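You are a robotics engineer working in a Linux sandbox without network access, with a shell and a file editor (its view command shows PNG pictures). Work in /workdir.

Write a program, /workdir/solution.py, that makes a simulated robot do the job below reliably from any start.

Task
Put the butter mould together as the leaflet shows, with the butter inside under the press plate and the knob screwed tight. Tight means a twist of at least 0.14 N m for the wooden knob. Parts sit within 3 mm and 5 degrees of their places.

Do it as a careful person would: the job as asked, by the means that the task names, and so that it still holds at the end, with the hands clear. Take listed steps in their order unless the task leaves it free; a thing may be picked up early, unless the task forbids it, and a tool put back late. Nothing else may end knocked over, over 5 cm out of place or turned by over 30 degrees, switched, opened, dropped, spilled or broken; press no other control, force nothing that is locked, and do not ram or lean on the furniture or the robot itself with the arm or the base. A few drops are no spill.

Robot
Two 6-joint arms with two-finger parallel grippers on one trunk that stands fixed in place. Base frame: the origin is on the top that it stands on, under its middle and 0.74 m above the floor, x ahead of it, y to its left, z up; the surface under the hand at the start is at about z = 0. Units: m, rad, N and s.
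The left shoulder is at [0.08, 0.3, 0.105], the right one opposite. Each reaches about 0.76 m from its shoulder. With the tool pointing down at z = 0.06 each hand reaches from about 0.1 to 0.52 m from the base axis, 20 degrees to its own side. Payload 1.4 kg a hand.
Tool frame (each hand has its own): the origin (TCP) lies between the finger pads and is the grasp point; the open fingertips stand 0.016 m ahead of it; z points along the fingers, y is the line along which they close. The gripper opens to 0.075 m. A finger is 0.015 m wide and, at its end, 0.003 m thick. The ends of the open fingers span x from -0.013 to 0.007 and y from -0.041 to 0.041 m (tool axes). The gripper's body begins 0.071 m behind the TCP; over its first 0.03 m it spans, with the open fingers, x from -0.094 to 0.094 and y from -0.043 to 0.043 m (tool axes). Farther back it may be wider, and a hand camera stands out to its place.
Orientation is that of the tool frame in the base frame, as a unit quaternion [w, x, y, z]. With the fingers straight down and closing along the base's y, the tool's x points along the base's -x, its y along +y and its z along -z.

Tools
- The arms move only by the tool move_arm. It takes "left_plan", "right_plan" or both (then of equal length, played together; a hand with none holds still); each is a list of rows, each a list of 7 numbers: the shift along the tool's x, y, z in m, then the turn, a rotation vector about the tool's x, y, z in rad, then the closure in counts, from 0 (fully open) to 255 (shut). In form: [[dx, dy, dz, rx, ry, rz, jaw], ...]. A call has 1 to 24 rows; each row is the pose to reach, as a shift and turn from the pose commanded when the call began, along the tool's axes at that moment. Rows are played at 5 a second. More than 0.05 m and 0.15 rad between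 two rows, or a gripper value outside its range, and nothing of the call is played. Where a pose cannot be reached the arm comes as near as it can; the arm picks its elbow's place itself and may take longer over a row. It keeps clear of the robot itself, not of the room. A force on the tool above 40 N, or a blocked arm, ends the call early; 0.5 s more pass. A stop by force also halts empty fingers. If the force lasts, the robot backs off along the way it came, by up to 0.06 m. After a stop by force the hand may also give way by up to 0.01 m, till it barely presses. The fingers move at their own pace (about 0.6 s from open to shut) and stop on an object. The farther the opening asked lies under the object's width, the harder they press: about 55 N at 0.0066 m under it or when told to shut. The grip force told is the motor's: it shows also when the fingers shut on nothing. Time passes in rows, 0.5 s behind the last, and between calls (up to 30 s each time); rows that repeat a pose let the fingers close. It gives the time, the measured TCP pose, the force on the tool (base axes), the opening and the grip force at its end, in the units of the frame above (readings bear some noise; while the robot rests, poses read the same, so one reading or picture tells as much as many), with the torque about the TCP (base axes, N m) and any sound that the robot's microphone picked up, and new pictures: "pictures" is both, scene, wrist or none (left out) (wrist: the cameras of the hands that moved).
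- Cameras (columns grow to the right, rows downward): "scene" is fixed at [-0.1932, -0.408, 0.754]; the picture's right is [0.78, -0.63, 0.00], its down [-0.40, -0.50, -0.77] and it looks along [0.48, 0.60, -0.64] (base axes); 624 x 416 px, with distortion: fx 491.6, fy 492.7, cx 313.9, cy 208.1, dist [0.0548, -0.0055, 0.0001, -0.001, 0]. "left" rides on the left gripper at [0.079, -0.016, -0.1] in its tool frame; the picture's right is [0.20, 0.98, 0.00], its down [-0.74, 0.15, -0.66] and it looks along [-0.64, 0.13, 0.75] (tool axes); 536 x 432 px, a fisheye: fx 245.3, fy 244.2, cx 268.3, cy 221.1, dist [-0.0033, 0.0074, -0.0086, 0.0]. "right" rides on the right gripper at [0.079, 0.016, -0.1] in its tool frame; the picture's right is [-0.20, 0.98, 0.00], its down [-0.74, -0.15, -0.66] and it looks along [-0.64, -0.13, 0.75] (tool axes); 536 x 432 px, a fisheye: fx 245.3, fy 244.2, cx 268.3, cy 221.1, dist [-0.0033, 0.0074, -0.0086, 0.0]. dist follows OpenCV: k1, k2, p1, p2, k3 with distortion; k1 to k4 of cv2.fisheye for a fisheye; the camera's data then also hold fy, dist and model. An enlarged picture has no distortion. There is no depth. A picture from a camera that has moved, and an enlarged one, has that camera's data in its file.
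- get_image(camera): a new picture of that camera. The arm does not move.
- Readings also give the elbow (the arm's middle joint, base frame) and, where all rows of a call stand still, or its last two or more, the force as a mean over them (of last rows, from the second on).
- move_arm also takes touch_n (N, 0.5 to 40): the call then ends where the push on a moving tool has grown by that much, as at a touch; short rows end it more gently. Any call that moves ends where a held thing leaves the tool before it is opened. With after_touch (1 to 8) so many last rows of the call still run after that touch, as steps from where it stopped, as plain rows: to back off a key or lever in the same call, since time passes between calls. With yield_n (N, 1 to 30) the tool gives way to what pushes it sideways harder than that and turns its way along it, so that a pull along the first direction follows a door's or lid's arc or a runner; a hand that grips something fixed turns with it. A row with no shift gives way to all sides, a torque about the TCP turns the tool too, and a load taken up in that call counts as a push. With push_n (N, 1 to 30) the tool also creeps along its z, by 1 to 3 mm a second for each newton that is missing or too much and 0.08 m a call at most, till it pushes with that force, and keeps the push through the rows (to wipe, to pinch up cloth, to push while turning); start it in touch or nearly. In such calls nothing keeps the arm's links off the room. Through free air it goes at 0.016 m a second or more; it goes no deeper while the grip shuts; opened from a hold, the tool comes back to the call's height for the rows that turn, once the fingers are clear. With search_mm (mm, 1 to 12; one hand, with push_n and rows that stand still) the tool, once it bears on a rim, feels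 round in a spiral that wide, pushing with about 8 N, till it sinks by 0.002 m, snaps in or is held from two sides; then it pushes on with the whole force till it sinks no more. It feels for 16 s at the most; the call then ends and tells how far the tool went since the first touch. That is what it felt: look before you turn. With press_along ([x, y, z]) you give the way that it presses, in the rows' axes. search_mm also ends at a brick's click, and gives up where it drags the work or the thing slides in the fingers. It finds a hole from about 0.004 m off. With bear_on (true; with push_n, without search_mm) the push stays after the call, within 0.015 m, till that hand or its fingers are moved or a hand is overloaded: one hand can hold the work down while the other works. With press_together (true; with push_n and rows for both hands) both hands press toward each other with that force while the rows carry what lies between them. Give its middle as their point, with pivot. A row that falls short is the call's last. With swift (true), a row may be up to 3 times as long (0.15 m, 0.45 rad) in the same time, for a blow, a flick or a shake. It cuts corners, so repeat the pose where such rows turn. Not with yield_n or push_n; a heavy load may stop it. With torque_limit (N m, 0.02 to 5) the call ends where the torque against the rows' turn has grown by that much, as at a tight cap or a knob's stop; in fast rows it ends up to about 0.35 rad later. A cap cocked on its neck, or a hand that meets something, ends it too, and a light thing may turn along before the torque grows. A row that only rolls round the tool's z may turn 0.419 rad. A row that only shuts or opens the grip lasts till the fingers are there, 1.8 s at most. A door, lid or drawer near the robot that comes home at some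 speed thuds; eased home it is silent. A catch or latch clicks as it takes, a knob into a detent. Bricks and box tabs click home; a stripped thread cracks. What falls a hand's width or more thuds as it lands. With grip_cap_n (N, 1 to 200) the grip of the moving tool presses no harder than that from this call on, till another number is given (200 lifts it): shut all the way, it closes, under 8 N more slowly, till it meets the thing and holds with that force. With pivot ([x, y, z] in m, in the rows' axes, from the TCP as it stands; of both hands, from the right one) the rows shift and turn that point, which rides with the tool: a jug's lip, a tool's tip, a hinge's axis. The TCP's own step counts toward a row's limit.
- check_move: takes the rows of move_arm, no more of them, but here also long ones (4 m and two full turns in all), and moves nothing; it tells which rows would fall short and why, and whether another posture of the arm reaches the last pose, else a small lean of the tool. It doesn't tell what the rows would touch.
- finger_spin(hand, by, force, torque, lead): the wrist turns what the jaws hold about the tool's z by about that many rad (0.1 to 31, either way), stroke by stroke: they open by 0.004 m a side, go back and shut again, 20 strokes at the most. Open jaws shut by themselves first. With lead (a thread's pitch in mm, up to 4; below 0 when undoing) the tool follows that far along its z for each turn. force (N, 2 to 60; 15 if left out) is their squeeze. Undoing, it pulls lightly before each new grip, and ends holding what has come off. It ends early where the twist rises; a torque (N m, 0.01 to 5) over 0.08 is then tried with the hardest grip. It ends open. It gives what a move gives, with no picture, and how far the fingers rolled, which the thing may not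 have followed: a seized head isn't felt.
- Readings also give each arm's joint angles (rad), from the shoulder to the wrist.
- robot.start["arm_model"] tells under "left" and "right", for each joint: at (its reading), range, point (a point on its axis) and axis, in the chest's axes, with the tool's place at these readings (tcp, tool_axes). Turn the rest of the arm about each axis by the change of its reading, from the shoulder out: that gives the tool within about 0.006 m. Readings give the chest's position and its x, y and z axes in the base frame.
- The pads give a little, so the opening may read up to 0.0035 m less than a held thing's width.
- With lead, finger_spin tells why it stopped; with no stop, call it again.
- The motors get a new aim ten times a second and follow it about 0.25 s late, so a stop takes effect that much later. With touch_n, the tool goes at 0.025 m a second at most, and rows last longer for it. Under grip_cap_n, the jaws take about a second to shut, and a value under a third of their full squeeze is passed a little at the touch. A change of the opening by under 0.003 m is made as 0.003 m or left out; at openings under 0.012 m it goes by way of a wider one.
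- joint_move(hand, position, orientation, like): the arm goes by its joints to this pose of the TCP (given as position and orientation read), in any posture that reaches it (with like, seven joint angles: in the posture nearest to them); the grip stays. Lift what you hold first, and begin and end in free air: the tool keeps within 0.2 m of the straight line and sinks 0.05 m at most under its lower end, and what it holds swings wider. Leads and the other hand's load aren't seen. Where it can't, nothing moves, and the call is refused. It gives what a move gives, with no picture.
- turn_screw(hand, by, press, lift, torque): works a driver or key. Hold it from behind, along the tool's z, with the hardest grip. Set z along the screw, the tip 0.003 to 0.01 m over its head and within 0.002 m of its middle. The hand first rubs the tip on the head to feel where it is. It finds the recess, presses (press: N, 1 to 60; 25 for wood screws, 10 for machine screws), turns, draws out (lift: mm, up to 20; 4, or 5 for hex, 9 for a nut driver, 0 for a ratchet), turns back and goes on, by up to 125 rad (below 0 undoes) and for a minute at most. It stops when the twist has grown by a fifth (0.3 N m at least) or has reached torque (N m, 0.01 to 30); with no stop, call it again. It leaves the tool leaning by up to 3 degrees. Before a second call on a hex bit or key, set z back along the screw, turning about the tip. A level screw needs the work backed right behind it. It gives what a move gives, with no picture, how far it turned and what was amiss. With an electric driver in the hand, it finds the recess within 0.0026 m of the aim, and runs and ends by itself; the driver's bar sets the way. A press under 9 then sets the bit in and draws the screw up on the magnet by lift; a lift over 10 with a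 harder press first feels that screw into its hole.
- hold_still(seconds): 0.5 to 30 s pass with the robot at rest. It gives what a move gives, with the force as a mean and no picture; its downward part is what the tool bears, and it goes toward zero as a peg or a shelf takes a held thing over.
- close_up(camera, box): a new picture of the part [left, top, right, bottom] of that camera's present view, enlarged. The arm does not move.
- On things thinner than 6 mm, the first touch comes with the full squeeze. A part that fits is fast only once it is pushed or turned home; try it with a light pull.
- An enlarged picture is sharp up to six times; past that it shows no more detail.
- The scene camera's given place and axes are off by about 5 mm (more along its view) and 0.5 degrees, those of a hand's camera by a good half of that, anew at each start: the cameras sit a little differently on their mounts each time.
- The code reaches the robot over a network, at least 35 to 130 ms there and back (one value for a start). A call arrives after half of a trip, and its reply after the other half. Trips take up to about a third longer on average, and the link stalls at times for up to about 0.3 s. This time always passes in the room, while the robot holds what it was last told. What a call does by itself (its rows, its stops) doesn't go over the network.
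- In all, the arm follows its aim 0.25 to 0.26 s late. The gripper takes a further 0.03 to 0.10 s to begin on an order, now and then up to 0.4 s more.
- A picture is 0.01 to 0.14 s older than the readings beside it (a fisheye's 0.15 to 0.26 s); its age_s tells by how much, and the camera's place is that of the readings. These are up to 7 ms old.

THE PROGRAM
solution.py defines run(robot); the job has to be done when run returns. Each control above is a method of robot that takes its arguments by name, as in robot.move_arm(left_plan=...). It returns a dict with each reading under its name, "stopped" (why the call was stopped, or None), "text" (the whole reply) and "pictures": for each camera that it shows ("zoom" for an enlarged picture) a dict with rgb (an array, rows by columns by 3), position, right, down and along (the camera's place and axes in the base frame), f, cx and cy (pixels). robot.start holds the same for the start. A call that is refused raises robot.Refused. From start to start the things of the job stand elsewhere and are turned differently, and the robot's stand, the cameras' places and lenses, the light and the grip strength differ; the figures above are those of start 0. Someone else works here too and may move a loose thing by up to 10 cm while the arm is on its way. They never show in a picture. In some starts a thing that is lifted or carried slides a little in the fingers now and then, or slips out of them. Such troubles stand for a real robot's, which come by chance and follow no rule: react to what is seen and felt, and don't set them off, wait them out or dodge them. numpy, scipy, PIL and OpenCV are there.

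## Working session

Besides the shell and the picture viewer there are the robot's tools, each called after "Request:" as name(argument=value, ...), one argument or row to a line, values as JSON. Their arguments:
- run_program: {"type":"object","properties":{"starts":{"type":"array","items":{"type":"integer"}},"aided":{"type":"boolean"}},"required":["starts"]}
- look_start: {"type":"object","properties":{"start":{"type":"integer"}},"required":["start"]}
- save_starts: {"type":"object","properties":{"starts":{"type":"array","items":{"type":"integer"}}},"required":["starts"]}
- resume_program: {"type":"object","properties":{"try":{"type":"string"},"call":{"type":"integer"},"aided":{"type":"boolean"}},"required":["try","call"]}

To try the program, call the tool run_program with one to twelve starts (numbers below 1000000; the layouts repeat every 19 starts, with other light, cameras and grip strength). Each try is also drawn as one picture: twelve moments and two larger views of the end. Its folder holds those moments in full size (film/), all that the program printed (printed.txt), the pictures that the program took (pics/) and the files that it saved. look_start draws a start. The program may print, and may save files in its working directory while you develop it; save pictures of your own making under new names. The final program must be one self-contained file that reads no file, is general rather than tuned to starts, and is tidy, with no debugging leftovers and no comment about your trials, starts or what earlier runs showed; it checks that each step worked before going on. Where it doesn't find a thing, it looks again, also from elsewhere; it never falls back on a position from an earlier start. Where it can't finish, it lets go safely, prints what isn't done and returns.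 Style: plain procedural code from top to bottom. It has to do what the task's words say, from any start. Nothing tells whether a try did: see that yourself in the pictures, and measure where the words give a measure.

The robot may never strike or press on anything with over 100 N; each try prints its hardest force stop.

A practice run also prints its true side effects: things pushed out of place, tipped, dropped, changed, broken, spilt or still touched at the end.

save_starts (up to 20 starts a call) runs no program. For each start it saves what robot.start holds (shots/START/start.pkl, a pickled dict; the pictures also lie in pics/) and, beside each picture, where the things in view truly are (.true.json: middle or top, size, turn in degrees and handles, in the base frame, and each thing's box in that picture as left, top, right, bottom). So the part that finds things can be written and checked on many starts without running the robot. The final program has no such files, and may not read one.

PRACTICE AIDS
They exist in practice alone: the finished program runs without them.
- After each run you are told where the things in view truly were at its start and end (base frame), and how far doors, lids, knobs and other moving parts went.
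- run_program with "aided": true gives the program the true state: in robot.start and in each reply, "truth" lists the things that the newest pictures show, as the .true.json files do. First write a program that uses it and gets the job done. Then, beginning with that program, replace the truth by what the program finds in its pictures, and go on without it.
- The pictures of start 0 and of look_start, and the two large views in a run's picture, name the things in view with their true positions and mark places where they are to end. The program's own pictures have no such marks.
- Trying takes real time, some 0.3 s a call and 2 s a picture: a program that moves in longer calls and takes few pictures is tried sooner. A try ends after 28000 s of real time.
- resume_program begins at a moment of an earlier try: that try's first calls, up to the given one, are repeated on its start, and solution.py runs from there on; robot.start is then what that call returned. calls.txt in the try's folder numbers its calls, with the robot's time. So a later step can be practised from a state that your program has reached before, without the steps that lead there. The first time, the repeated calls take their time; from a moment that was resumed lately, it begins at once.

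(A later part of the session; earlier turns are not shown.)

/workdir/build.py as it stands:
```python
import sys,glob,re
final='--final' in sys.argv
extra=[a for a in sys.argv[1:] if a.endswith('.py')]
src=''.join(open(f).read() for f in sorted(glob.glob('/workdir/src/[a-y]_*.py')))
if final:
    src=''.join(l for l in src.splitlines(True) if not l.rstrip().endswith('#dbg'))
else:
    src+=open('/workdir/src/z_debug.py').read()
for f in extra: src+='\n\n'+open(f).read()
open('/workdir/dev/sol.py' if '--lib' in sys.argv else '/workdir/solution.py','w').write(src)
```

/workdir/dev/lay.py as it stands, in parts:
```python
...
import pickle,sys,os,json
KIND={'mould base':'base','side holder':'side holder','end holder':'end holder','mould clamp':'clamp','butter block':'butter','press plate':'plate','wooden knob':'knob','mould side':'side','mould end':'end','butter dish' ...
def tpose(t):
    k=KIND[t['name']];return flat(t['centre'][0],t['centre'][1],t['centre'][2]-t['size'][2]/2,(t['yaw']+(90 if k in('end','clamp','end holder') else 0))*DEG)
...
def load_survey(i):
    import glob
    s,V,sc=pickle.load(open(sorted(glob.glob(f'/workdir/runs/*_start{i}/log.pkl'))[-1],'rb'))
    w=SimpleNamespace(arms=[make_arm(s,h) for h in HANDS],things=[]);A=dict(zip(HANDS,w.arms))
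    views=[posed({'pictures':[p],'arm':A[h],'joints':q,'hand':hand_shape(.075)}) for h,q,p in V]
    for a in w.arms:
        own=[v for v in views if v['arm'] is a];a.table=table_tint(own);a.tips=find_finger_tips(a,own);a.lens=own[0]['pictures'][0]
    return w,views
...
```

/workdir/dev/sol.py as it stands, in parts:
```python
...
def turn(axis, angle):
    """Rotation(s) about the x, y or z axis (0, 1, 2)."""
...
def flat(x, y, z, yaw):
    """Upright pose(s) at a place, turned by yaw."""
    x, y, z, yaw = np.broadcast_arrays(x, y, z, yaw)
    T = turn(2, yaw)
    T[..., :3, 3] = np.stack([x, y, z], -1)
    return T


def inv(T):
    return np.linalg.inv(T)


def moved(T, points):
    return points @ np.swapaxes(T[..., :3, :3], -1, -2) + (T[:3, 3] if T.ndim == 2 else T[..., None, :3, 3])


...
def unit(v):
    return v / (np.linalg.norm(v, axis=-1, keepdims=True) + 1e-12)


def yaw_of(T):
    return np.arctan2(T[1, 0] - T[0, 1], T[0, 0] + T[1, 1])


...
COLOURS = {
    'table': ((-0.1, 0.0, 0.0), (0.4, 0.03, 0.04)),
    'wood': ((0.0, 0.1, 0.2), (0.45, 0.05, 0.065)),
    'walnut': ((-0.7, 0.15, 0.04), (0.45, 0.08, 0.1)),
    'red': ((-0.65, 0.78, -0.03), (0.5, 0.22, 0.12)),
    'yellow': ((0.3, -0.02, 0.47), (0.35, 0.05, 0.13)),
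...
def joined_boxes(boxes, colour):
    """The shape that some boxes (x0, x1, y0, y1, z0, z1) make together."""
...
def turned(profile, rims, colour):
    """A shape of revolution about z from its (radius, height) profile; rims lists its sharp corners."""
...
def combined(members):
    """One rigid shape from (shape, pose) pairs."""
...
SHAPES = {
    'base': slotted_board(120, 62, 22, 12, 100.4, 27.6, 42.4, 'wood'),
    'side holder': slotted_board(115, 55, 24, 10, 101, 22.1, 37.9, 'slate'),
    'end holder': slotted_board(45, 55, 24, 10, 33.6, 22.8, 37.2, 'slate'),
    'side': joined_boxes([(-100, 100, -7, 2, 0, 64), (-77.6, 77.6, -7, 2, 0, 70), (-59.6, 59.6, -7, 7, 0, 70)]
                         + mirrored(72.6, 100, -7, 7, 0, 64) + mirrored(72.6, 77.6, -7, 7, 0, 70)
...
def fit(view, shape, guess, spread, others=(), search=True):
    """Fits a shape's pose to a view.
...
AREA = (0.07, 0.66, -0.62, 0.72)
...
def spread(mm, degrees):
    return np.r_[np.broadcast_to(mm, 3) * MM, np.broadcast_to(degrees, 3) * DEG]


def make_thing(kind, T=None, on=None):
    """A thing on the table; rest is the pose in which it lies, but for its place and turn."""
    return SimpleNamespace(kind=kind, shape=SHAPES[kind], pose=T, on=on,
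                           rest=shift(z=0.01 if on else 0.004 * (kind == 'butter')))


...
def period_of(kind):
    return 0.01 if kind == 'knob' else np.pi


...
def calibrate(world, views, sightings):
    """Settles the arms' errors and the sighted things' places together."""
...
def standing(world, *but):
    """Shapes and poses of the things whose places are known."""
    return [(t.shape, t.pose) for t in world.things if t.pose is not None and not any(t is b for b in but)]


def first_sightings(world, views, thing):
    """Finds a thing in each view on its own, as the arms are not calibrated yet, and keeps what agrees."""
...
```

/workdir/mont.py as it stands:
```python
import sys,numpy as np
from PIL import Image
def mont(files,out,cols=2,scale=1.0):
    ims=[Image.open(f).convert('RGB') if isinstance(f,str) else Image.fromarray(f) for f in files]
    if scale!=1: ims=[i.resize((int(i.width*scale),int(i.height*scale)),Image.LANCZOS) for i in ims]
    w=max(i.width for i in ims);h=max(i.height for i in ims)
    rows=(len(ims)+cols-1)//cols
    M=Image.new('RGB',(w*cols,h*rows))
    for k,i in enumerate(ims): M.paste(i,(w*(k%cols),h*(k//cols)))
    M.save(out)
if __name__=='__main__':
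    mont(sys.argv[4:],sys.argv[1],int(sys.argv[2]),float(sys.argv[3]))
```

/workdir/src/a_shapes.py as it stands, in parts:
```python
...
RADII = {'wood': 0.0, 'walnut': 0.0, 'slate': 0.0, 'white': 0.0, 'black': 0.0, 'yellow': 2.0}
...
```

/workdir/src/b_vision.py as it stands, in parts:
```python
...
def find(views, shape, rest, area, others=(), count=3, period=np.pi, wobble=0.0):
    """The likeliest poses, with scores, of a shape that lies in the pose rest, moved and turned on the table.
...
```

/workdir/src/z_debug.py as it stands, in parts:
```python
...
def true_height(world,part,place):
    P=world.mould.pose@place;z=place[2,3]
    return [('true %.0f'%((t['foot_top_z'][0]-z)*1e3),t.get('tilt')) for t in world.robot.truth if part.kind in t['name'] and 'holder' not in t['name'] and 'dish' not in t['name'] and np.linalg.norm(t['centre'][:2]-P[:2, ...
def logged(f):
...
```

View /workdir/pics/a.png

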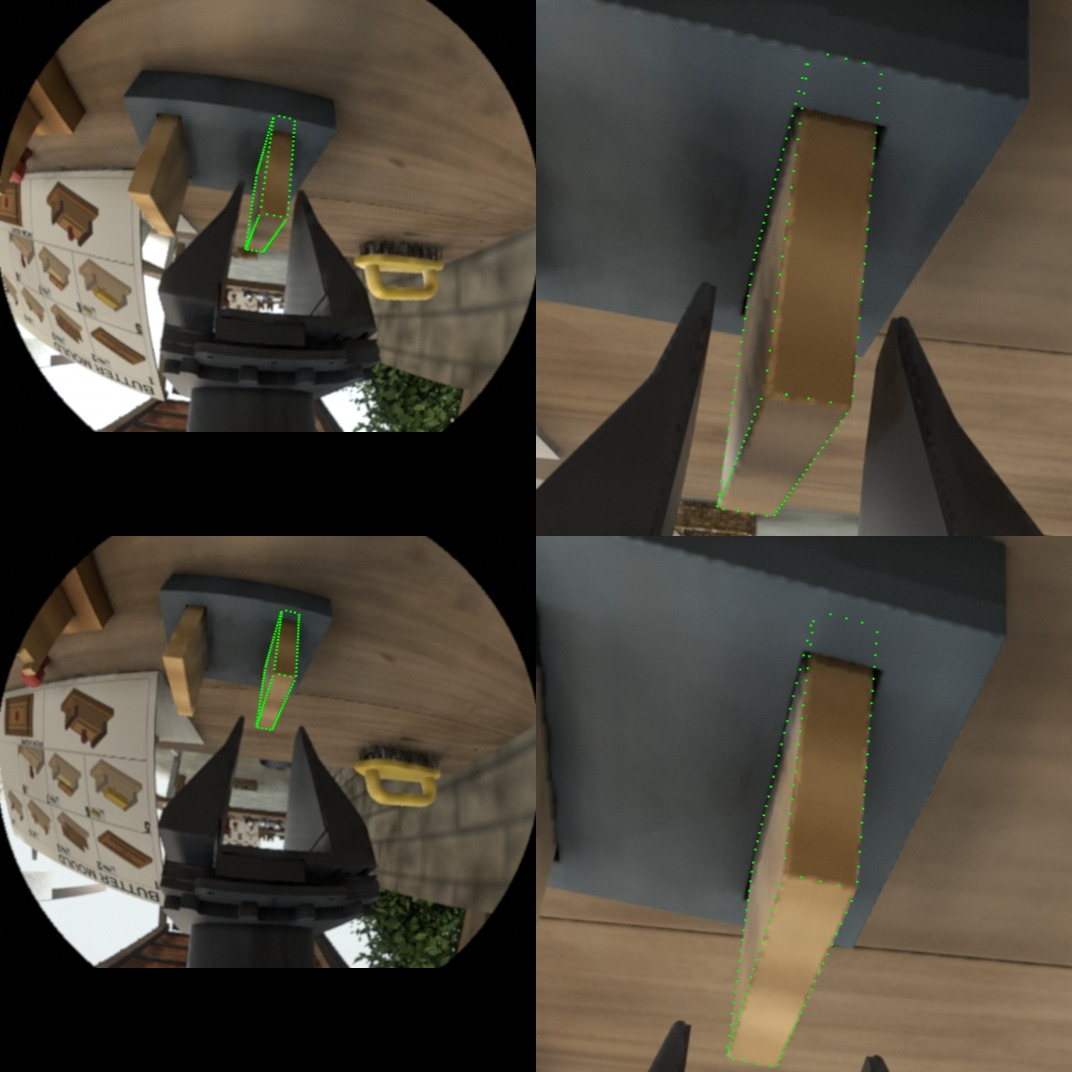

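View /workdir/pics/b.png

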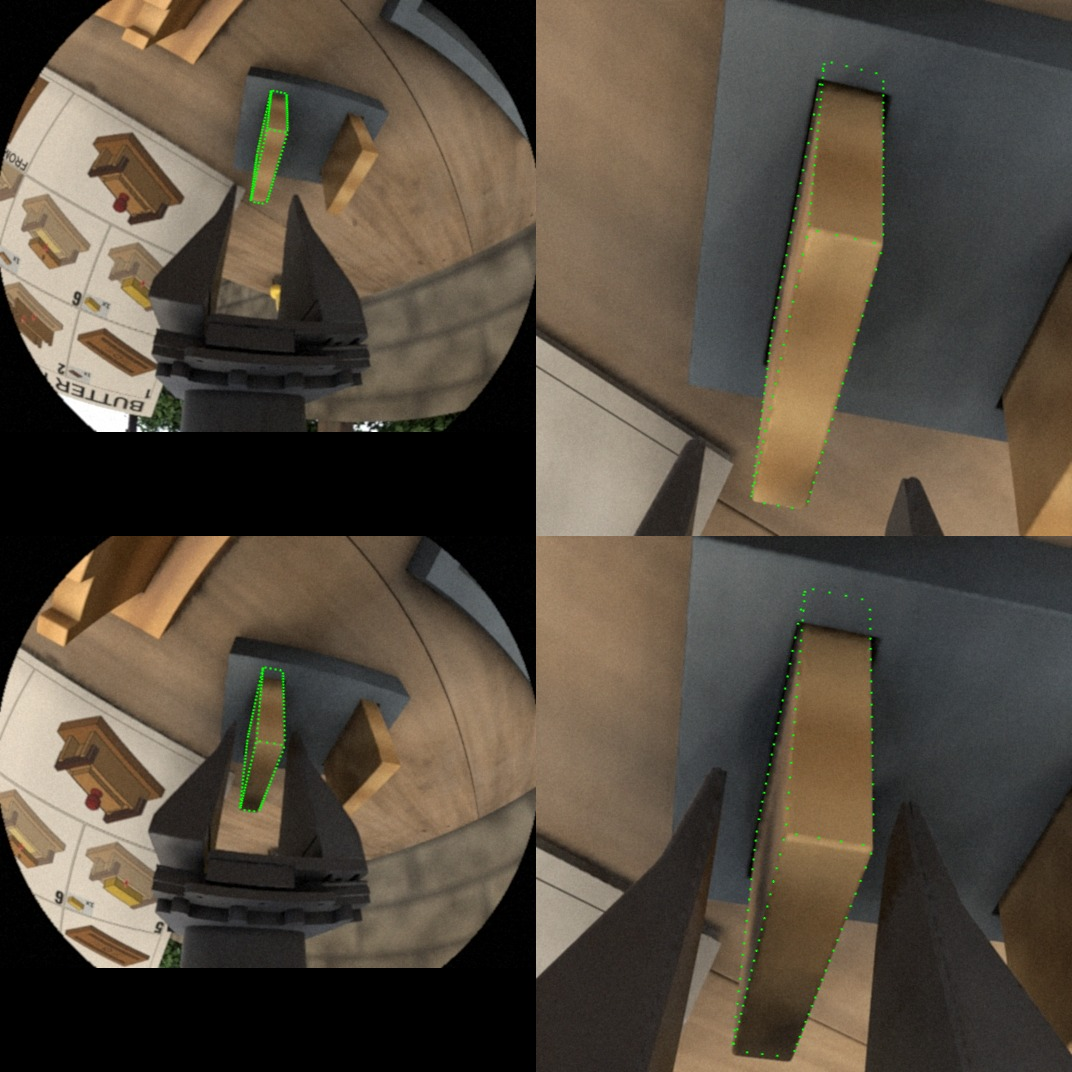

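```bash
cd /workdir; cat dev/t_worn.py | head -30; python3 build.py --lib; cat > dev/t_mem.py <<'E'
from lay import *
import resource,time,sol
w,views=load_survey(0)
print('loaded',resource.getrusage(0).ru_maxrss/1e3)
t=time.time()
kinds = ['base', 'sides', 'ends', 'butter', 'knob', 'plate']
world=w
world.things = [make_thing(kind) for kind in kinds]
S=[s for thing in world.things for s in first_sightings(world, views, thing)]
print('first',time.time()-t,resource.getrusage(0).ru_maxrss/1e3)
calibrate(world, views, S)
print('cal',time.time()-t,resource.getrusage(0).ru_maxrss/1e3)
world.things = [make_thing(kind) for kind in kinds + ['clamp', 'clamp']]
for thing in world.things:
    for score, T in find(views, thing.shape, thing.rest, AREA, standing(world), 2, period_of(thing.kind)):
        thing.pose = T;break
    print(thing.kind,time.time()-t,resource.getrusage(0).ru_maxrss/1e3)
E
cd dev; python3 t_mem.py
```

```text
import sys,glob,pickle,re
sys.path.insert(0,'/workdir/dev')
src=open('/workdir/dev/sol.py').read()
for worn in (0,.2,.3,.4,.5):
    S={};exec(src.replace('WORN = 0.0','WORN = %f'%worn),S)
    np=S['np'];out=[]
    for f in sorted(glob.glob('/workdir/runs/013_start2/k*_load.pkl'))[:12]:
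        view,kind,guess,others=pickle.load(open(f,'rb'))
        hand=view['screens'][0][1]
        T=guess
        for _ in range(3): found=S['fit'](view,S['SHAPES'][kind],T,S['spread']((3,.5,3),(.3,3,.3)),others);T=found['pose']
        if not out: ref=S['inv'](hand)@guess
        g=S['inv'](ref)@S['inv'](hand)@T
        out.append(np.r_[S['mmdeg'](g)[[0,2,4]],found['match']*100])
    print(worn,*out)
loaded 161.244
first 12.669652462005615 351.976
cal 16.182581424713135 351.976
base 20.410601377487183 582.588
sides 27.426875114440918 738.036
ends 32.44073486328125 738.036
butter 34.884588956832886 738.036
knob 35.759822368621826 738.036
plate 38.63192319869995 738.036
clamp 41.46220517158508 738.036
clamp 44.09393525123596 738.036
```

```bash
cd /workdir; cat > dev/t_rad.py <<'E'
import pickle,glob,sys,re,types
src=open('/workdir/dev/sol.py').read()
import sol,numpy as np
import __main__
def lib(r):
    m=types.ModuleType('m');exec(re.sub(r"RADII = \{.*\}","RADII = {k:%f for k in COLOURS}"%r,src),m.__dict__);return m
R=(0,.6,1,1.5,2,3)
L=[lib(r) for r in R]
rows={}
for f in sorted(glob.glob('/workdir/runs/019_start*/k*_load.pkl'))[::3]:
    view,kind,guess,others=pickle.load(open(f,'rb'))
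    out=[]
    for m in L:
        hand=view['screens'][0][1];across=abs((sol.inv(hand)@guess)[1,:3])>.7
        r=m.fit(view,m.SHAPES[kind],guess,m.spread(np.where(across,.5,3),np.where(across,3,.3)),others)
        out.append([r['match'],(r['pose']-guess)[2,3]*1e3])
    rows.setdefault(kind,[]).append(out)
np.set_printoptions(precision=2)
for k,v in rows.items():
    v=np.array(v);print(k,len(v),'match',v[...,0].mean(0),'dz',v[...,1].mean(0),'sd',v[...,1].std(0))
E
cd dev; time python3 t_rad.py
```

```text
side 12 match [0.48 0.48 0.46 0.44 0.42 0.42] dz [-0.05  0.29  0.34  0.48  0.93  1.61] sd [0.87 0.67 0.66 0.78 0.54 0.78]
end 7 match [0.54 0.55 0.55 0.55 0.54 0.52] dz [0.19 0.96 1.36 1.85 2.32 3.27] sd [0.18 0.41 0.42 0.44 0.43 0.45]
clamp 21 match [0.58 0.58 0.57 0.54 0.51 0.48] dz [-0.08  0.54  1.06  1.57  1.92  2.49] sd [0.29 0.44 0.73 1.14 1.46 1.91]
butter 3 match [0.59 0.6  0.61 0.61 0.61 0.63] dz [-1.3  -0.94 -0.83 -0.34 -0.08  0.55] sd [0.63 0.61 0.5  0.58 0.63 0.58]
plate 4 match [0.49 0.54 0.53 0.54 0.52 0.5 ] dz [2.07 1.56 3.09 3.49 3.67 3.92] sd [1.71 0.59 2.05 1.94 1.82 1.91]
knob 5 match [0.57 0.57 0.57 0.57 0.57 0.57] dz [-0. -0. -0. -0. -0. -0.] sd [0.01 0.01 0.01 0.01 0.01 0.01]
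real	0m31.907s
user	0m30.369s
sys	0m1.608s
```

```bash
cd /workdir; cat > dev/t_rad2.py <<'E'
import pickle,glob,sys,re,types
src=open('/workdir/dev/sol.py').read()
import sol,numpy as np
from lay import KIND,tpose
def lib(r):
    m=types.ModuleType('m');exec(re.sub(r"RADII = \{.*\}","RADII = {k:%f for k in COLOURS}"%r,src),m.__dict__);return m
R=eval(sys.argv[1])
L=[lib(r) for r in R]
rows={}
def mould_of(m,old):
    n=len(old['pieces']);mem=[(m.SHAPES['base'],np.eye(4))];i=len(m.SHAPES['base']['pieces'])
    for k in ['side','side','end','end','clamp','clamp','butter','plate']:
        if i>=n: break
        P=m.SHAPES[k]['pieces'];A=np.vstack(P);B=np.vstack(old['pieces'][i:i+len(P)]);i+=len(P)
        X=np.linalg.lstsq(np.c_[A,np.ones(len(A))],B,rcond=None)[0].T;mem.append((m.SHAPES[k],np.vstack([X,[0,0,0,1]])))
    return m.combined(mem)
C={}
for f in sorted(glob.glob('/workdir/runs/019_start*/k*_work.pkl'))[::1]:
    view,kind,mshape,mpose,place,truth=pickle.load(open(f,'rb'))
    T0=view['screens'][1][1];view['screens']=view['screens'][:1]
    base=[t for t in truth if t['name']=='mould base'];P=[t for t in truth if KIND.get(t['name'])==kind and np.linalg.norm(np.array(t['centre'][:2])-T0[:2,3])<.025]
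    if not base or not P: continue
    if kind=='clamp' and len(rows.get(kind,[]))>25 : continue
    B=tpose(base[0]);B=B@sol.turn(2,np.pi*(B[:2,0]@mpose[:2,0]<0));t=P[0]
    out=[]
    for r,m in zip(R,L):
        hand=view['screens'][0][1];across=abs((sol.inv(hand)@T0)[1,:3])>.7
        key=(r,len(mshape['pieces']),f[:28],round(place[0,3],3))
        if key not in C: C[key]=mould_of(m,mshape)
        a=m.fit(view,m.SHAPES[kind],T0,m.spread(np.where(across,.5,3),np.where(across,3,.3)),[(mshape,mpose)])
        v=dict(view,screens=view['screens']+[(m.SHAPES[kind],a['pose'])])
        b=m.fit(v,C[key],m.flat(*mpose[:2,3],0,m.yaw_of(mpose)),m.spread((2.5,2.5,1.5),(.5,.5,1)))
        X=m.moved(m.inv(b['pose'])@a['pose'],m.SHAPES[kind]['corners']);c=(X.min(0)+X.max(0))/2
        e=c-m.moved(m.inv(B),np.array(t['centre']));e[2]=X[:,2].min()-t['foot_top_z'][0]
        Rr=(m.inv(b['pose'])@hand)[:3,:3];ax=m.unit(Rr[:,0]*[1,1,0])
        out.append([a['match'],b['match'],e@ax*1e3,e@np.cross([0,0,1],ax)*1e3,e[2]*1e3])
    rows.setdefault(kind,[]).append(out)
np.set_printoptions(precision=2)
for k,v in rows.items():
    v=np.array(v);print(k,len(v))
    for i,r in enumerate(R): print('  r',r,'mean',v[:,i].mean(0),'sd',v[:,i].std(0)[2:])
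E
cd dev; time python3 t_rad2.py "(0,.8,1.5,2.5)"
```

```text
side 34
  r 0 mean [ 0.49  0.67 -0.51 -0.19 -1.29] sd [0.74 0.57 0.8 ]
  r 0.8 mean [ 0.48  0.67 -0.33 -0.28 -0.92] sd [0.76 0.63 0.83]
  r 1.5 mean [ 0.45  0.67 -0.15 -0.31 -1.04] sd [0.81 0.76 1.35]
  r 2.5 mean [ 0.43  0.64 -0.09 -0.32 -1.03] sd [0.75 0.85 1.37]
end 21
  r 0 mean [ 0.56  0.58 -1.29  0.33 -0.9 ] sd [0.76 1.16 0.74]
  r 0.8 mean [ 0.56  0.56 -0.4   0.44 -0.39] sd [0.79 1.23 0.73]
  r 1.5 mean [ 0.56  0.53  0.25  0.51 -0.16] sd [0.82 1.36 0.95]
  r 2.5 mean [0.54 0.49 1.28 0.64 0.31] sd [0.88 1.42 1.15]
clamp 26
  r 0 mean [ 0.57  0.58 -0.82 -0.83 -0.4 ] sd [0.4  0.46 0.63]
  r 0.8 mean [ 0.61  0.57 -0.31 -0.56  0.34] sd [0.42 0.43 0.58]
  r 1.5 mean [ 0.58  0.56  0.2  -0.3   1.04] sd [0.44 0.43 0.65]
  r 2.5 mean [ 0.5   0.54  0.63 -0.31  0.82] sd [0.43 0.47 1.04]
butter 8
  r 0 mean [ 0.59  0.57 -3.99  1.06 -3.35] sd [2.05 0.62 1.63]
  r 0.8 mean [ 0.59  0.57 -3.6   1.15 -3.37] sd [2.06 0.66 1.72]
  r 1.5 mean [ 0.6   0.57 -3.1   1.15 -3.07] sd [1.92 0.65 2.51]
  r 2.5 mean [ 0.6   0.57 -2.6   1.1  -3.57] sd [1.76 0.64 2.51]
plate 11
  r 0 mean [ 0.55  0.56  0.26 -0.54  3.25] sd [0.94 0.49 2.28]
  r 0.8 mean [ 0.55  0.56  0.43 -0.53  3.47] sd [0.74 0.48 2.07]
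  r 1.5 mean [ 0.56  0.56  0.56 -0.52  3.54] sd [0.84 0.47 2.25]
  r 2.5 mean [ 0.53  0.58  1.01 -0.4   3.73] sd [0.76 0.41 2.35]
knob 16
  r 0 mean [ 0.57  0.53 -1.13 -0.17  0.1 ] sd [1.09 0.52 0.4 ]
  r 0.8 mean [ 0.57  0.54 -1.04 -0.12 -0.15] sd [1.11 0.47 0.43]
  r 1.5 mean [ 0.57  0.53 -1.07  0.   -0.52] sd [1.11 0.57 0.42]
  r 2.5 mean [ 0.57  0.52 -1.14  0.06 -1.22] sd [1.1  0.52 0.39]
real	1m44.899s
user	2m44.108s
sys	0m3.018s
```

```bash
cd /workdir/runs; ls 019_start6/ | grep -E "butter|plate|knob" ; grep -A40 "pick butter" 019_start6/full.txt | cut -c1-170
```

```text
butter1.pkl
knob1.pkl
plate1.pkl
v048_work_butter.jpg
v049_work_butter.jpg
v050_work_butter.jpg
v051_work_butter.jpg
v052_insp_butter.jpg
v053_refit_plate.jpg
v054_refit_plate.jpg
v055_work_plate.jpg
v056_work_plate.jpg
v057_work_plate.jpg
v058_work_plate.jpg
v059_insp_plate.jpg
v060_refit_knob.jpg
v061_refit_knob.jpg
v062_work_knob.jpg
v063_work_knob.jpg
v064_work_knob.jpg
v065_insp_knob.jpg
v066_insp_knob.jpg
pick butter right pitch 0.6 
  refit butter 0.75 255 [ 6.9  3.8  1.5  0.4 -0.8  0.6]
  refit butter 0.74 249 [-0.7 -0.   1.1  0.1  0.4 -0. ]
  width 0.0458
  load 0.58 [-0.4 -1.1  1.8 -0.1 -1.9 -0. ] mould 0.46 off [ 0.4 -7.2 58.6 -0.6 -1.9  0.3] [('true 57', 1)]
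  load 0.57 [ 1.6 -0.8 -0.  -0.5 -2.1 -0.7] mould 0.65 off [-5.6 -0.7 67.3 -0.3  1.8  0.4] [('true 66', 3)]
  load 0.56 [ 1.6 -0.9  0.  -0.5 -2.1 -0.6] mould 0.64 off [-0.4  2.3 60.9 -0.1  1.2  0.1] [('true 60', 2)]
  load 0.58 [ 0.5 -1.   1.8 -0.1 -2.6 -0.2] mould 0.58 off [ 2.6  1.7 51.9 -0.4 -0.4 -0.4] [('true 53', 1)]
TRIAL butter True 52.4 [ 2.6  1.7 51.9 -0.4 -0.4 -0.4] [('true 53', 1)]
 mould 0.67
INSPECT butter 0.72 173 -4.0 [ 3.6  0.5 -4.2 -0.  -0.1 -0.2] [('true 0', 0)]
CHECKPOINT plate1 271
pick plate left pitch 0.0 
  refit plate 0.70 303 [-0.8 -0.5  4.2  0.5  0.6 -0.2]
  refit plate 0.63 301 [-1.   0.3  0.   0.3  0.1 -0.1]
  width 0.0533
  load 0.43 [ 0.3  0.9 -3.8  0.1  1.9  0.3] mould 0.62 off [-3.   5.6 39.3  0.8  0.6 -0.3] [('true 30', 3)]
  load 0.57 [-0.6  0.6 -0.4  0.2 -0.   0.1] mould 0.58 off [-5.6  0.1 15.9  0.   5.6  0.4] [('true 7', 6)]
  load 0.60 [-0.5  0.6 -0.4  0.2 -0.1  0. ] mould 0.60 off [-3.4 -0.4 18.1 -0.   5.2  0.4] [('true 10', 5)]
  load 0.51 [-0.5  0.6 -0.6  0.3 -0.3  0.1] mould 0.54 off [-0.   0.5  3.6 -0.1  0.  -0.4] [('true 1', 0)]
TRIAL plate True 3.7 [-0.   0.5  3.6 -0.1  0.  -0.4] [('true 1', 0)]
 mould 0.63
INSPECT plate 0.66 303 3.8 [ 0.3  0.6  2.9  0.1 -0.8 -0.3] [('true 0', 0)]
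CHECKPOINT knob1 305
pick knob left pitch 0.0 
  refit knob 0.58 185 [-0.3  0.   1.5 -0.  -0.   0.1]
  refit knob 0.63 184 [ 0.8  0.6 -0.7 -0.1  0.1 -0.5]
  width 0.0306
  load 0.58 [ 0.2  0.7  1.1 -0.1 -3.1  0. ] mould 0.54 off [-1.5  1.2 26.7  3.8 -1.3  0.6] [('true 25', 4)]
  load 0.56 [ 0.2  0.7  1.1 -0.  -3.2  0. ] mould 0.52 off [ 0.2  0.5 17.   0.6 -0.2 -0.2] [('true 16', 1)]
  load 0.55 [ 0.2  0.7  1.  -0.  -3.3  0. ] mould 0.58 off [-0.1 -0.4  7.4 -0.3 -0.1 -0.1] [('true 7', 0)]
TRIAL knob True 7.5 [-0.1 -0.4  7.4 -0.3 -0.1 -0.1] [('true 7', 0)]
stroke left 25 0.0
 mould 0.60
INSPECT knob 0.60 188 0.7 [-0.6 -0.5  0.5 -0.2 -0.5 -0. ] [('true 0', 0)]
  turned 24 0 7.9 [0.06, 0.02, 0.06]
  turned 24 0 7.3 [0.01, -0.02, 0.09]
  turned 24 0 6.6 [-0.01, 0.05, 0.03]
  turned 24 0 6.0 [0.02, 0.02, 0.04]
  turned 24 0 5.4 [-0.07, 0.05, 0.06]
  turned 24 0 4.8 [-0.03, 0.05, 0.03]
```

```bash
cd /workdir/runs; python3 ../mont.py ../pics/a.png 1 1 019_start6/v050_work_butter.jpg 019_start6/v052_insp_butter.jpg;  python3 ../mont.py ../pics/b.png 1 1 019_start6/v057_work_plate.jpg 019_start6/v059_insp_plate.jpg
```

```text
(no output)
```

View /workdir/pics/a.png

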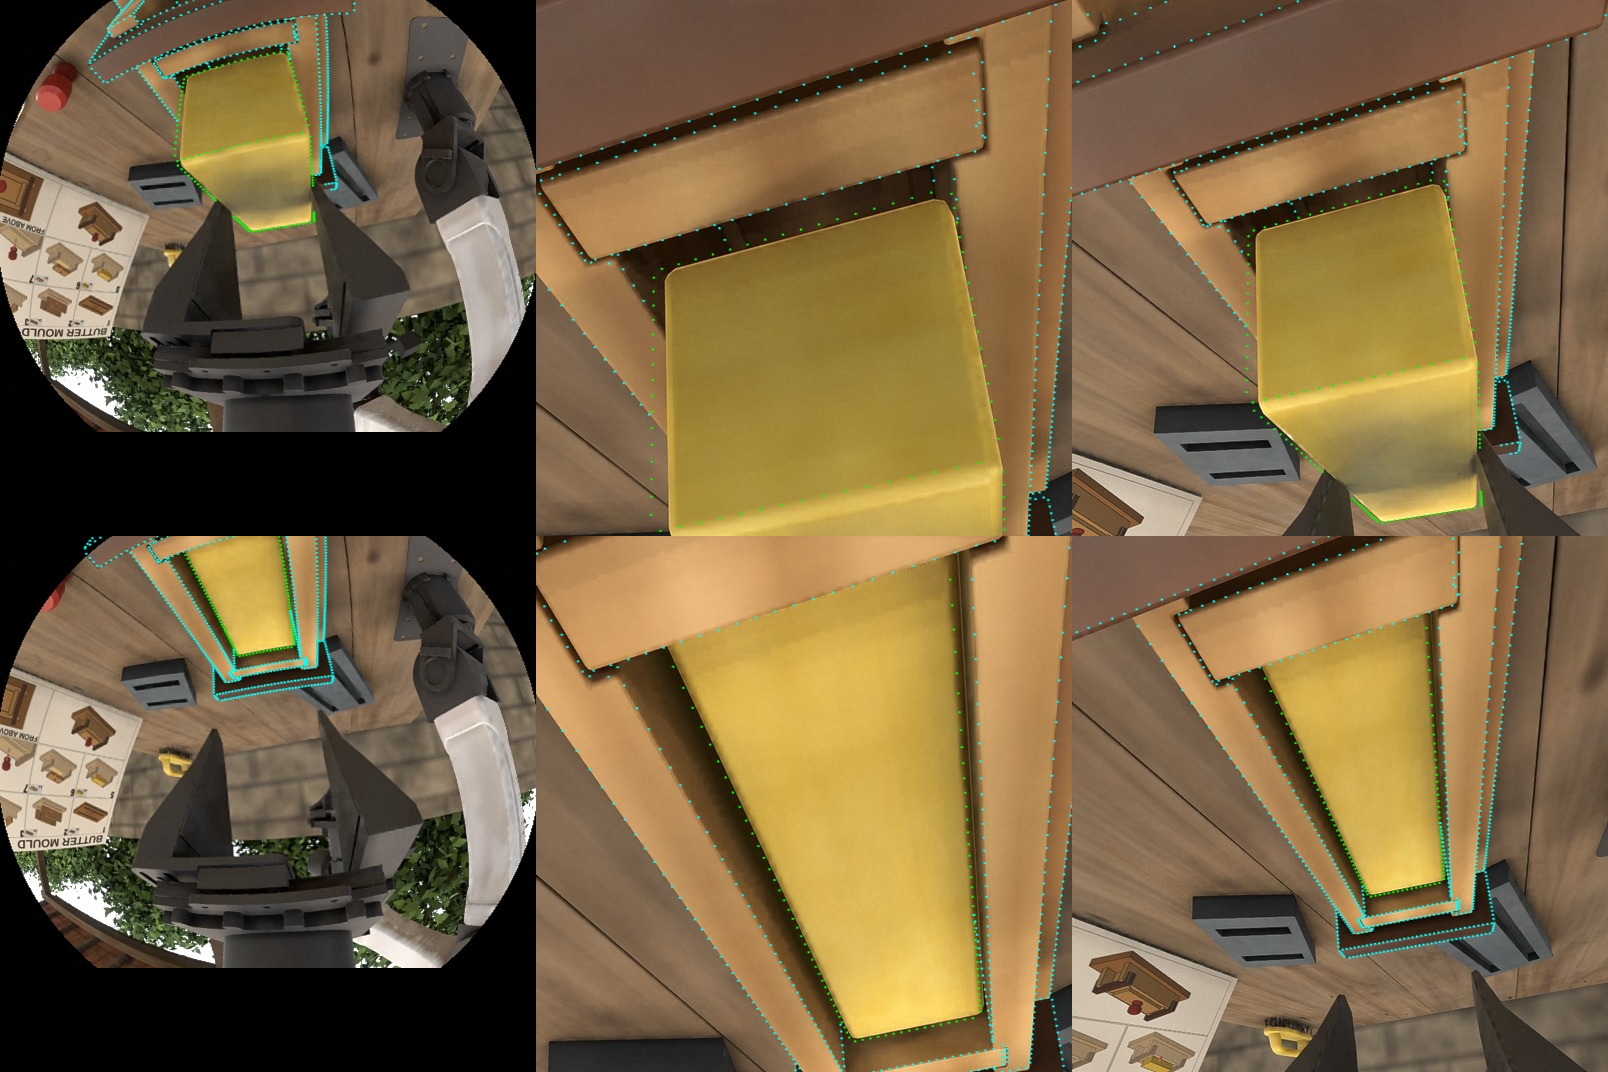

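View /workdir/pics/b.png

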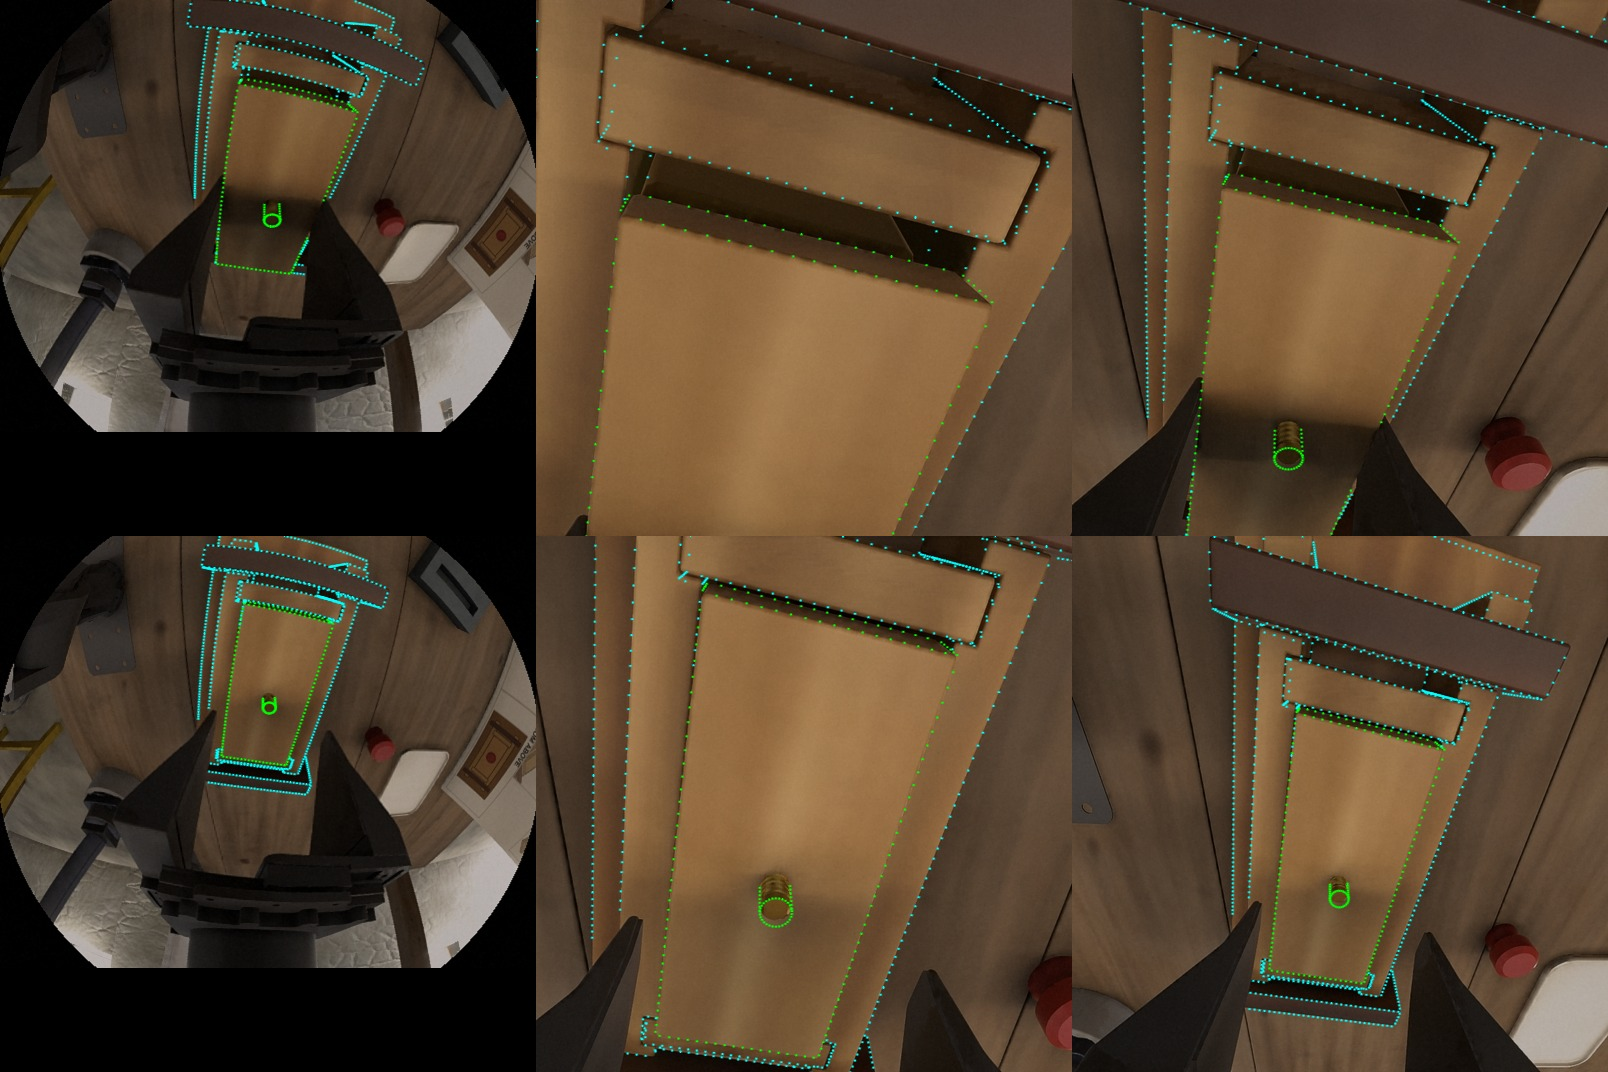

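```bash
cd /workdir; cat > dev/t_rad3.py <<'E'
import pickle,glob,sys,re,types
import sol as m,numpy as np
from sol import *
from lay import KIND,tpose
np.set_printoptions(precision=2)
kind=sys.argv[1]
D=[]
for f in sorted(glob.glob('/workdir/runs/019_start*/k*_work.pkl')+glob.glob('/workdir/runs/019_start*/k*_insp.pkl')):
    view,k,mshape,mpose,place,truth=pickle.load(open(f,'rb'))
    if k!=kind: continue
    held=len(view['screens'])>1
    T0=view['screens'][1][1] if held else mpose@place;view['screens']=view['screens'][:1]
    base=[t for t in truth if t['name']=='mould base'];P=[t for t in truth if KIND.get(t['name'])==kind and np.linalg.norm(np.array(t['centre'][:2])-T0[:2,3])<.025]
    if not base or not P: continue
    B=tpose(base[0]);B=B@turn(2,np.pi*(B[:2,0]@mpose[:2,0]<0))
    D.append((view,mshape,mpose,held,T0,B,P[0]))
def test(S):
    out=[]
    for view,mshape,mpose,held,T0,B,t in D:
        hand=view['screens'][0][1]
        a=fit(view,S,T0,spread((5,1,5),(.5,3,.5)) if held else spread((3,3,5),(1,2,1)),[(mshape,mpose)])
        X=moved(inv(mpose)@a['pose'],S['corners']);c=moved(inv(mpose)@a['pose'],(S['corners'].min(0)+S['corners'].max(0))/2)
        e=c-moved(inv(B),np.array(t['centre']));e[2]=X[:,2].min()-t['foot_top_z'][0]
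        ax=unit((inv(mpose)@hand)[:3,0]*[1,1,0])
        out.append([a['match'],e@ax*1e3,e@np.cross([0,0,1],ax)*1e3,e[2]*1e3])
    out=np.array(out);return out.mean(0),out.std(0)[1:]
if kind=='butter':
  for l,w,h,r in [(57,25,50,2),(57,25,50,3),(57,25,50,4),(57,24.5,50,2),(57,24,50,2),(56,24,49,2),(56.5,24.5,49.5,2),(56.5,24.5,49.5,3),(57,24,50,3),(57,23.5,50,2)]:
    RADII['yellow']=r;print(l,w,h,r,*test(joined_boxes([(-l,l,-w,w,50-h,h)],'yellow')))
else:
  for l,w,h,r,s in [(59,27,18,.8,32),(59,27,20,.8,32),(59,27,20,.8,30),(59,27,20,1.5,32),(59,27,20,0,32),(59,27,21,.8,32),(59,27.3,20,.8,32),(59,26.7,20,.8,32)]:
    RADII['wood']=r;print(l,w,h,r,s,*test(combined([(joined_boxes([(-l,l,-w,w,0,h)],'wood'),np.eye(4)),(turned([(4,h),(4,s)],(0,1),'yellow'),np.eye(4))])))
E
cd dev; python3 t_rad3.py butter & python3 t_rad3.py plate > o1.txt; wait; cat o1.txt
```

```text
57 25 50 2 [ 0.61 -2.91  1.   -2.17] [2.41 0.83 1.83]
57 25 50 3 [ 0.61 -2.24  0.87 -1.16] [2.36 0.89 1.9 ]
57 25 50 4 [ 0.62 -1.67  0.87 -0.5 ] [2.25 0.88 1.92]
57 24.5 50 2 [ 0.64 -1.82  0.7  -0.73] [2.03 0.81 1.19]
57 24 50 2 [ 0.67 -0.74  0.45  0.49] [1.98 0.91 1.03]
56 24 49 2 [0.63 0.61 0.36 2.95] [1.75 0.81 1.38]
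56.5 24.5 49.5 2 [ 0.62 -1.15  0.67  0.4 ] [2.04 0.8  1.51]
56.5 24.5 49.5 3 [ 0.64 -0.6   0.66  1.06] [1.91 0.8  1.55]
57 24 50 3 [ 0.67 -0.14  0.42  1.25] [1.76 0.92 1.04]
57 23.5 50 2 [0.68 0.59 0.09 1.92] [2.14 0.96 1.39]
59 27 18 0.8 32 [ 0.56  0.75 -0.57  3.7 ] [0.72 0.54 2.22]
59 27 20 0.8 32 [ 0.59  0.51 -0.58  1.14] [0.87 0.53 2.64]
59 27 20 0.8 30 [ 0.62  0.52 -0.57  1.48] [0.91 0.53 2.39]
59 27 20 1.5 32 [ 0.59  0.69 -0.58  2.17] [0.8  0.53 2.17]
59 27 20 0 32 [ 0.62  0.08 -0.57 -0.28] [0.85 0.52 2.04]
59 27 21 0.8 32 [ 0.63  0.3  -0.58 -0.09] [0.81 0.52 2.06]
59 27.3 20 0.8 32 [ 0.61  0.14 -0.52  0.08] [0.84 0.48 2.33]
59 26.7 20 0.8 32 [ 0.59  0.75 -0.63  2.16] [0.75 0.62 2.08]
```

```bash
cd /workdir/runs; for s in 5 9; do awk '/CHECKPOINT clamp1/,/CHECKPOINT butter|FAIL/' 019_start$s/full.txt | grep -v TRIAL| cut -c1-130 | head -24; done; awk '/CHECKPOINT knob1/,/stroke/' 019_start9/full.txt | grep -v TRIAL| cut -c1-130
```

```text
CHECKPOINT clamp1 175
pick clamp left pitch 0.0 
  refit clamp 0.51 300 [ 0.4  0.2 -0.4  0.1 -0.1 -0.3]
  refit clamp 0.53 308 [ 0.7  0.1 -0.2  0.  -0.3 -0.1]
  width 0.013
  load 0.57 [-0.5  1.   0.2  0.3  0.3 -0.1] mould 0.56 off [-4.1  3.3 51.7  0.6 -5.8 -0.2] [('true 46', 6)]
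  load 0.51 [-0.5  1.   0.2  0.3  0.4 -0.1] mould 0.58 off [-6.  -3.1 43.2 -0.3 -6.3 -0.1] [('true 37', 6)]
  load 0.55 [-0.6  1.   0.6  0.2  0.5 -0.2] mould 0.59 off [-0.6 -3.   5.7  0.4  0.4  0.7] [('true 6', 1)]
  load 0.59 [-0.6  1.   0.2  0.2  0.4 -0.2] mould 0.58 off [ 0.9 -0.6 42.4  0.7 -0.5  0.7] [('true 42', 1)]
  load 0.55 [-0.5  0.9 -0.   0.2  0.4 -0.2] mould 0.59 off [-3.6 -1.8 45.5  0.  -6.7  0.1] [('true 39', 7)]
  load 0.59 [-0.7  1.   0.7  0.1  0.7 -0.2] mould 0.56 off [-1.2 -3.6  5.7  0.1  0.2  0.3] [('true 6', 0)]
  load 0.57 [-0.6  0.9 -0.1  0.1 -0.  -0.1] mould 0.62 off [-0.6 -2.9 43.1 -0.1 -0.7  0.1] [('true 42', 1)]
  load 0.55 [-0.6  0.9  0.2  0.1  0.6 -0.2] mould 0.58 off [-5.  -2.1 43.9 -0.7 -6.   0.1] [('true 38', 6)]
  load 0.57 [-0.6  1.   0.4  0.1  0.7 -0.2] mould 0.58 off [-1.  -1.   5.9  0.7  0.3  0.6] [('true 6', 1)]
  load 0.58 [-0.6  1.   0.2  0.2  0.7 -0.2] mould 0.62 off [ 0.2  0.2 42.3  0.7 -0.2  0.3] [('true 42', 1)]
  load 0.56 [-0.6  1.   0.1  0.3  0.7 -0.2] mould 0.59 off [-3.1 -1.  44.9 -0.  -6.7  0.2] [('true 38', 7)]
  load 0.59 [-0.7  1.   0.4  0.1  0.9 -0.2] mould 0.57 off [-1.2 -5.3  5.9  0.   0.2  0.2] [('true 6', 0)]
  load 0.54 [-0.6  1.   0.3  0.1  0.9 -0.2] mould 0.62 off [-0.8 -5.5 42.2 -0.2 -0.1 -0.1] [('true 42', 1)]
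  load 0.53 [-0.6  1.   0.   0.2  0.8 -0.2] mould 0.59 off [-5.4 -2.3 45.1 -0.4 -6.7  0. ] [('true 39', 7)]
  load 0.55 [-0.6  1.   0.2  0.1  1.  -0.2] mould 0.57 off [-1.1 -1.2  6.1  0.8  0.5  0.6] [('true 6', 1)]
  load 0.62 [-0.7  1.   0.1  0.2  1.  -0.2] mould 0.63 off [ 0.5 -0.3 42.6  0.6  0.2  0.6] [('true 42', 1)]
  load 0.55 [-0.6  1.   0.   0.3  1.  -0.2] mould 0.59 off [-4.6 -0.2 44.7  0.  -6.8 -0.3] [('true 38', 7)]
  load 0.56 [-0.7  1.   0.1  0.2  1.3 -0.3] mould 0.54 off [-1.2 -1.4  6.1  0.6  0.6  0.8] [('true 6', 1)]
  load 0.59 [-0.7  1.   0.1  0.1  1.3 -0.3] mould 0.64 off [-0.4 -0.7 41.6  0.5 -0.   0.9] [('true 41', 1)]
CHECKPOINT clamp1 195
pick clamp right pitch 0.7 
  refit clamp 0.67 293 [ 2.7  0.2  0.8  0.3 -0.9  0.1]
  refit clamp 0.54 262 [-0.6  0.2  0.8 -0.   0.3  0. ]
  width 0.0131
  load 0.60 [-1.2  0.1 -2.2  0.5  0.2 -0.8] mould 0.52 off [-4.7 -2.  51.  -1.4 -7.2  1.1] [('true 44', 7)]
  load 0.57 [-1.2  0.1 -2.1  0.5  0.2 -0.7] mould 0.51 off [-4.2  0.4 36.8 -1.  -7.3  0.4] [('true 30', 7)]
  load 0.55 [-1.1  0.1 -2.2  0.4  0.2 -0.7] mould 0.49 off [-4.4  1.3 43.7  0.4 -7.1 -0.2] [('true 37', 7)]
  load 0.60 [-1.1  0.1 -2.3  0.3 -0.  -0.6] mould 0.44 off [ 3.7  4.3  5.1  1.2 -0.8 -0.7] [('true 6', 1)]
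  load 0.59 [-1.2 -0.  -2.1  0.2  0.1 -0.6] mould 0.52 off [ 2.8  4.8 49.9  2.8 -0.6 -0.6] [('true 50', 3)]
  load 0.60 [-1.1 -0.  -2.1  0.3  0.1 -0.6] mould 0.51 off [-2.2 -3.  35.9 -1.1 -6.2  0.5] [('true 30', 6)]
  load 0.56 [-1.1  0.  -2.2  0.2  0.2 -0.6] mould 0.51 off [-3.7  1.2 44.2  0.3 -7.  -0.4] [('true 38', 7)]
  load 0.62 [-1.2  0.  -2.4  0.   0.2 -0.5] mould 0.49 off [ 3.   5.   5.9  1.4 -1.1 -0.3] [('true 6', 1)]
  load 0.58 [-1.2 -0.1 -2.1  0.   0.4 -0.4] mould 0.50 off [ 4.   5.2 50.7  2.4 -1.7 -0.2] [('true 49', 3)]
  load 0.59 [-1.2 -0.  -2.1  0.   0.4 -0.5] mould 0.48 off [-2.8 -1.8 37.1 -1.  -6.4  0.6] [('true 31', 6)]
  load 0.57 [-1.2 -0.  -2.2  0.   0.4 -0.5] mould 0.49 off [-4.1  1.5 42.1  0.1 -7.1 -0.4] [('true 36', 7)]
  load 0.60 [-1.2  0.  -2.3 -0.   0.2 -0.4] mould 0.50 off [ 2.7  4.2  5.8  1.3 -0.9 -0.5] [('true 6', 1)]
  load 0.57 [-1.2 -0.1 -2.  -0.1  0.4 -0.4] mould 0.51 off [ 2.   3.8 47.7  1.9 -1.  -0.3] [('true 47', 2)]
  load 0.58 [-1.2 -0.  -2.2 -0.1  0.4 -0.4] mould 0.47 off [-2.7 -0.7 37.4 -0.8 -6.7  0.2] [('true 32', 6)]
  load 0.60 [-1.2 -0.  -2.1 -0.1  0.4 -0.4] mould 0.50 off [-4.8 -0.7 40.5 -0.2 -7.   0.3] [('true 34', 6)]
  load 0.62 [-1.2  0.  -2.6 -0.1  0.2 -0.4] mould 0.50 off [ 2.7  3.9  5.8  1.2 -0.9 -0.8] [('true 6', 1)]
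  load 0.59 [-1.2 -0.1 -2.2 -0.1  0.5 -0.3] mould 0.53 off [ 1.8  5.5 52.8  2.8 -0.8 -0.5] [('true 52', 3)]
  load 0.59 [-1.2 -0.1 -2.2 -0.1  0.6 -0.3] mould 0.48 off [-3.1 -1.8 36.5 -0.8 -6.7  0. ] [('true 30', 6)]
  load 0.58 [-1.2 -0.  -2.2 -0.1  0.6 -0.4] mould 0.49 off [-3.5 -0.3 42.5 -0.  -6.9 -0.2] [('true 36', 6)]
CHECKPOINT knob1 410
pick knob right pitch 0.1 
  refit knob 0.62 182 [-0.3  0.4  0.9 -0.2  0.2  0.4]
  refit knob 0.54 185 [-0.2 -0.  -0.7 -0.  -0.1  0.2]
  width 0.0298
  load 0.57 [ 0.7  0.1 -0.7 -0.  -0.  -0. ] mould 0.53 off [ 2.  -1.3 26.2  0.9 -0.  -0.2] [('true 26', 1)]
  load 0.57 [ 0.7  0.1 -0.7  0.  -0.1 -0. ] mould 0.54 off [-1.8 -1.  18.4  0.1  0.2  0.4] [('true 18', 0)]
  load 0.55 [ 0.7  0.1 -0.7 -0.  -0.  -0. ] mould 0.55 off [-0.5  2.  11.2  0.3  0.5 -0.1] [('true 11', 1)]
  load 0.57 [ 0.8  0.1 -0.7 -0.  -0.1 -0. ] mould 0.52 off [-2.1  3.  16.   0.5  0.2 -0. ] [('true 16', 0)]
  load 0.58 [ 0.7  0.1 -0.7 -0.  -0.1 -0. ] mould 0.54 off [-0.4  1.2 15.2  0.1 -0.2 -0. ] [('true 15', 0)]
  load 0.56 [ 0.8  0.1 -0.7 -0.  -0.1 -0. ] mould 0.53 off [ 1.9  0.2 10.4  0.8 -0.  -0.1] [('true 11', 0)]
  load 0.58 [ 0.7  0.1 -0.7 -0.  -0.1 -0. ] mould 0.51 off [ 2.1  0.6 20.4  0.8 -0.1  0.1] [('true 20', 0)]
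  load 0.57 [ 0.7  0.1 -0.7 -0.  -0.1 -0. ] mould 0.54 off [ 1.9 -0.3 17.2  0.2  0.1 -0. ] [('true 17', 1)]
  load 0.57 [ 0.7  0.1 -0.7 -0.1 -0.1 -0. ] mould 0.51 off [-0.2  4.3 11.4  0.2  0.5 -0.2] [('true 11', 1)]
  load 0.57 [ 0.7  0.1 -0.7 -0.  -0.1 -0. ] mould 0.49 off [-3.1  6.2 19.   0.8  0.5 -0.2] [('true 19', 1)]
  load 0.57 [ 0.8  0.1 -0.7 -0.  -0.1 -0. ] mould 0.51 off [ 1.8  1.3 12.  -0.2 -0.3 -0.2] [('true 12', 1)]
  load 0.58 [ 0.8  0.1 -0.7 -0.  -0.1 -0. ] mould 0.51 off [-0.5  1.5 17.5 -0.1  0.1  0.3] [('true 18', 1)]
  load 0.53 [ 0.7  0.1 -0.7 -0.  -0.  -0. ] mould 0.54 off [ 1.9 -0.9  7.3 -0.4  0.5 -0.1] [('true 7', 1)]
stroke left 25 0.10000000000000056
```

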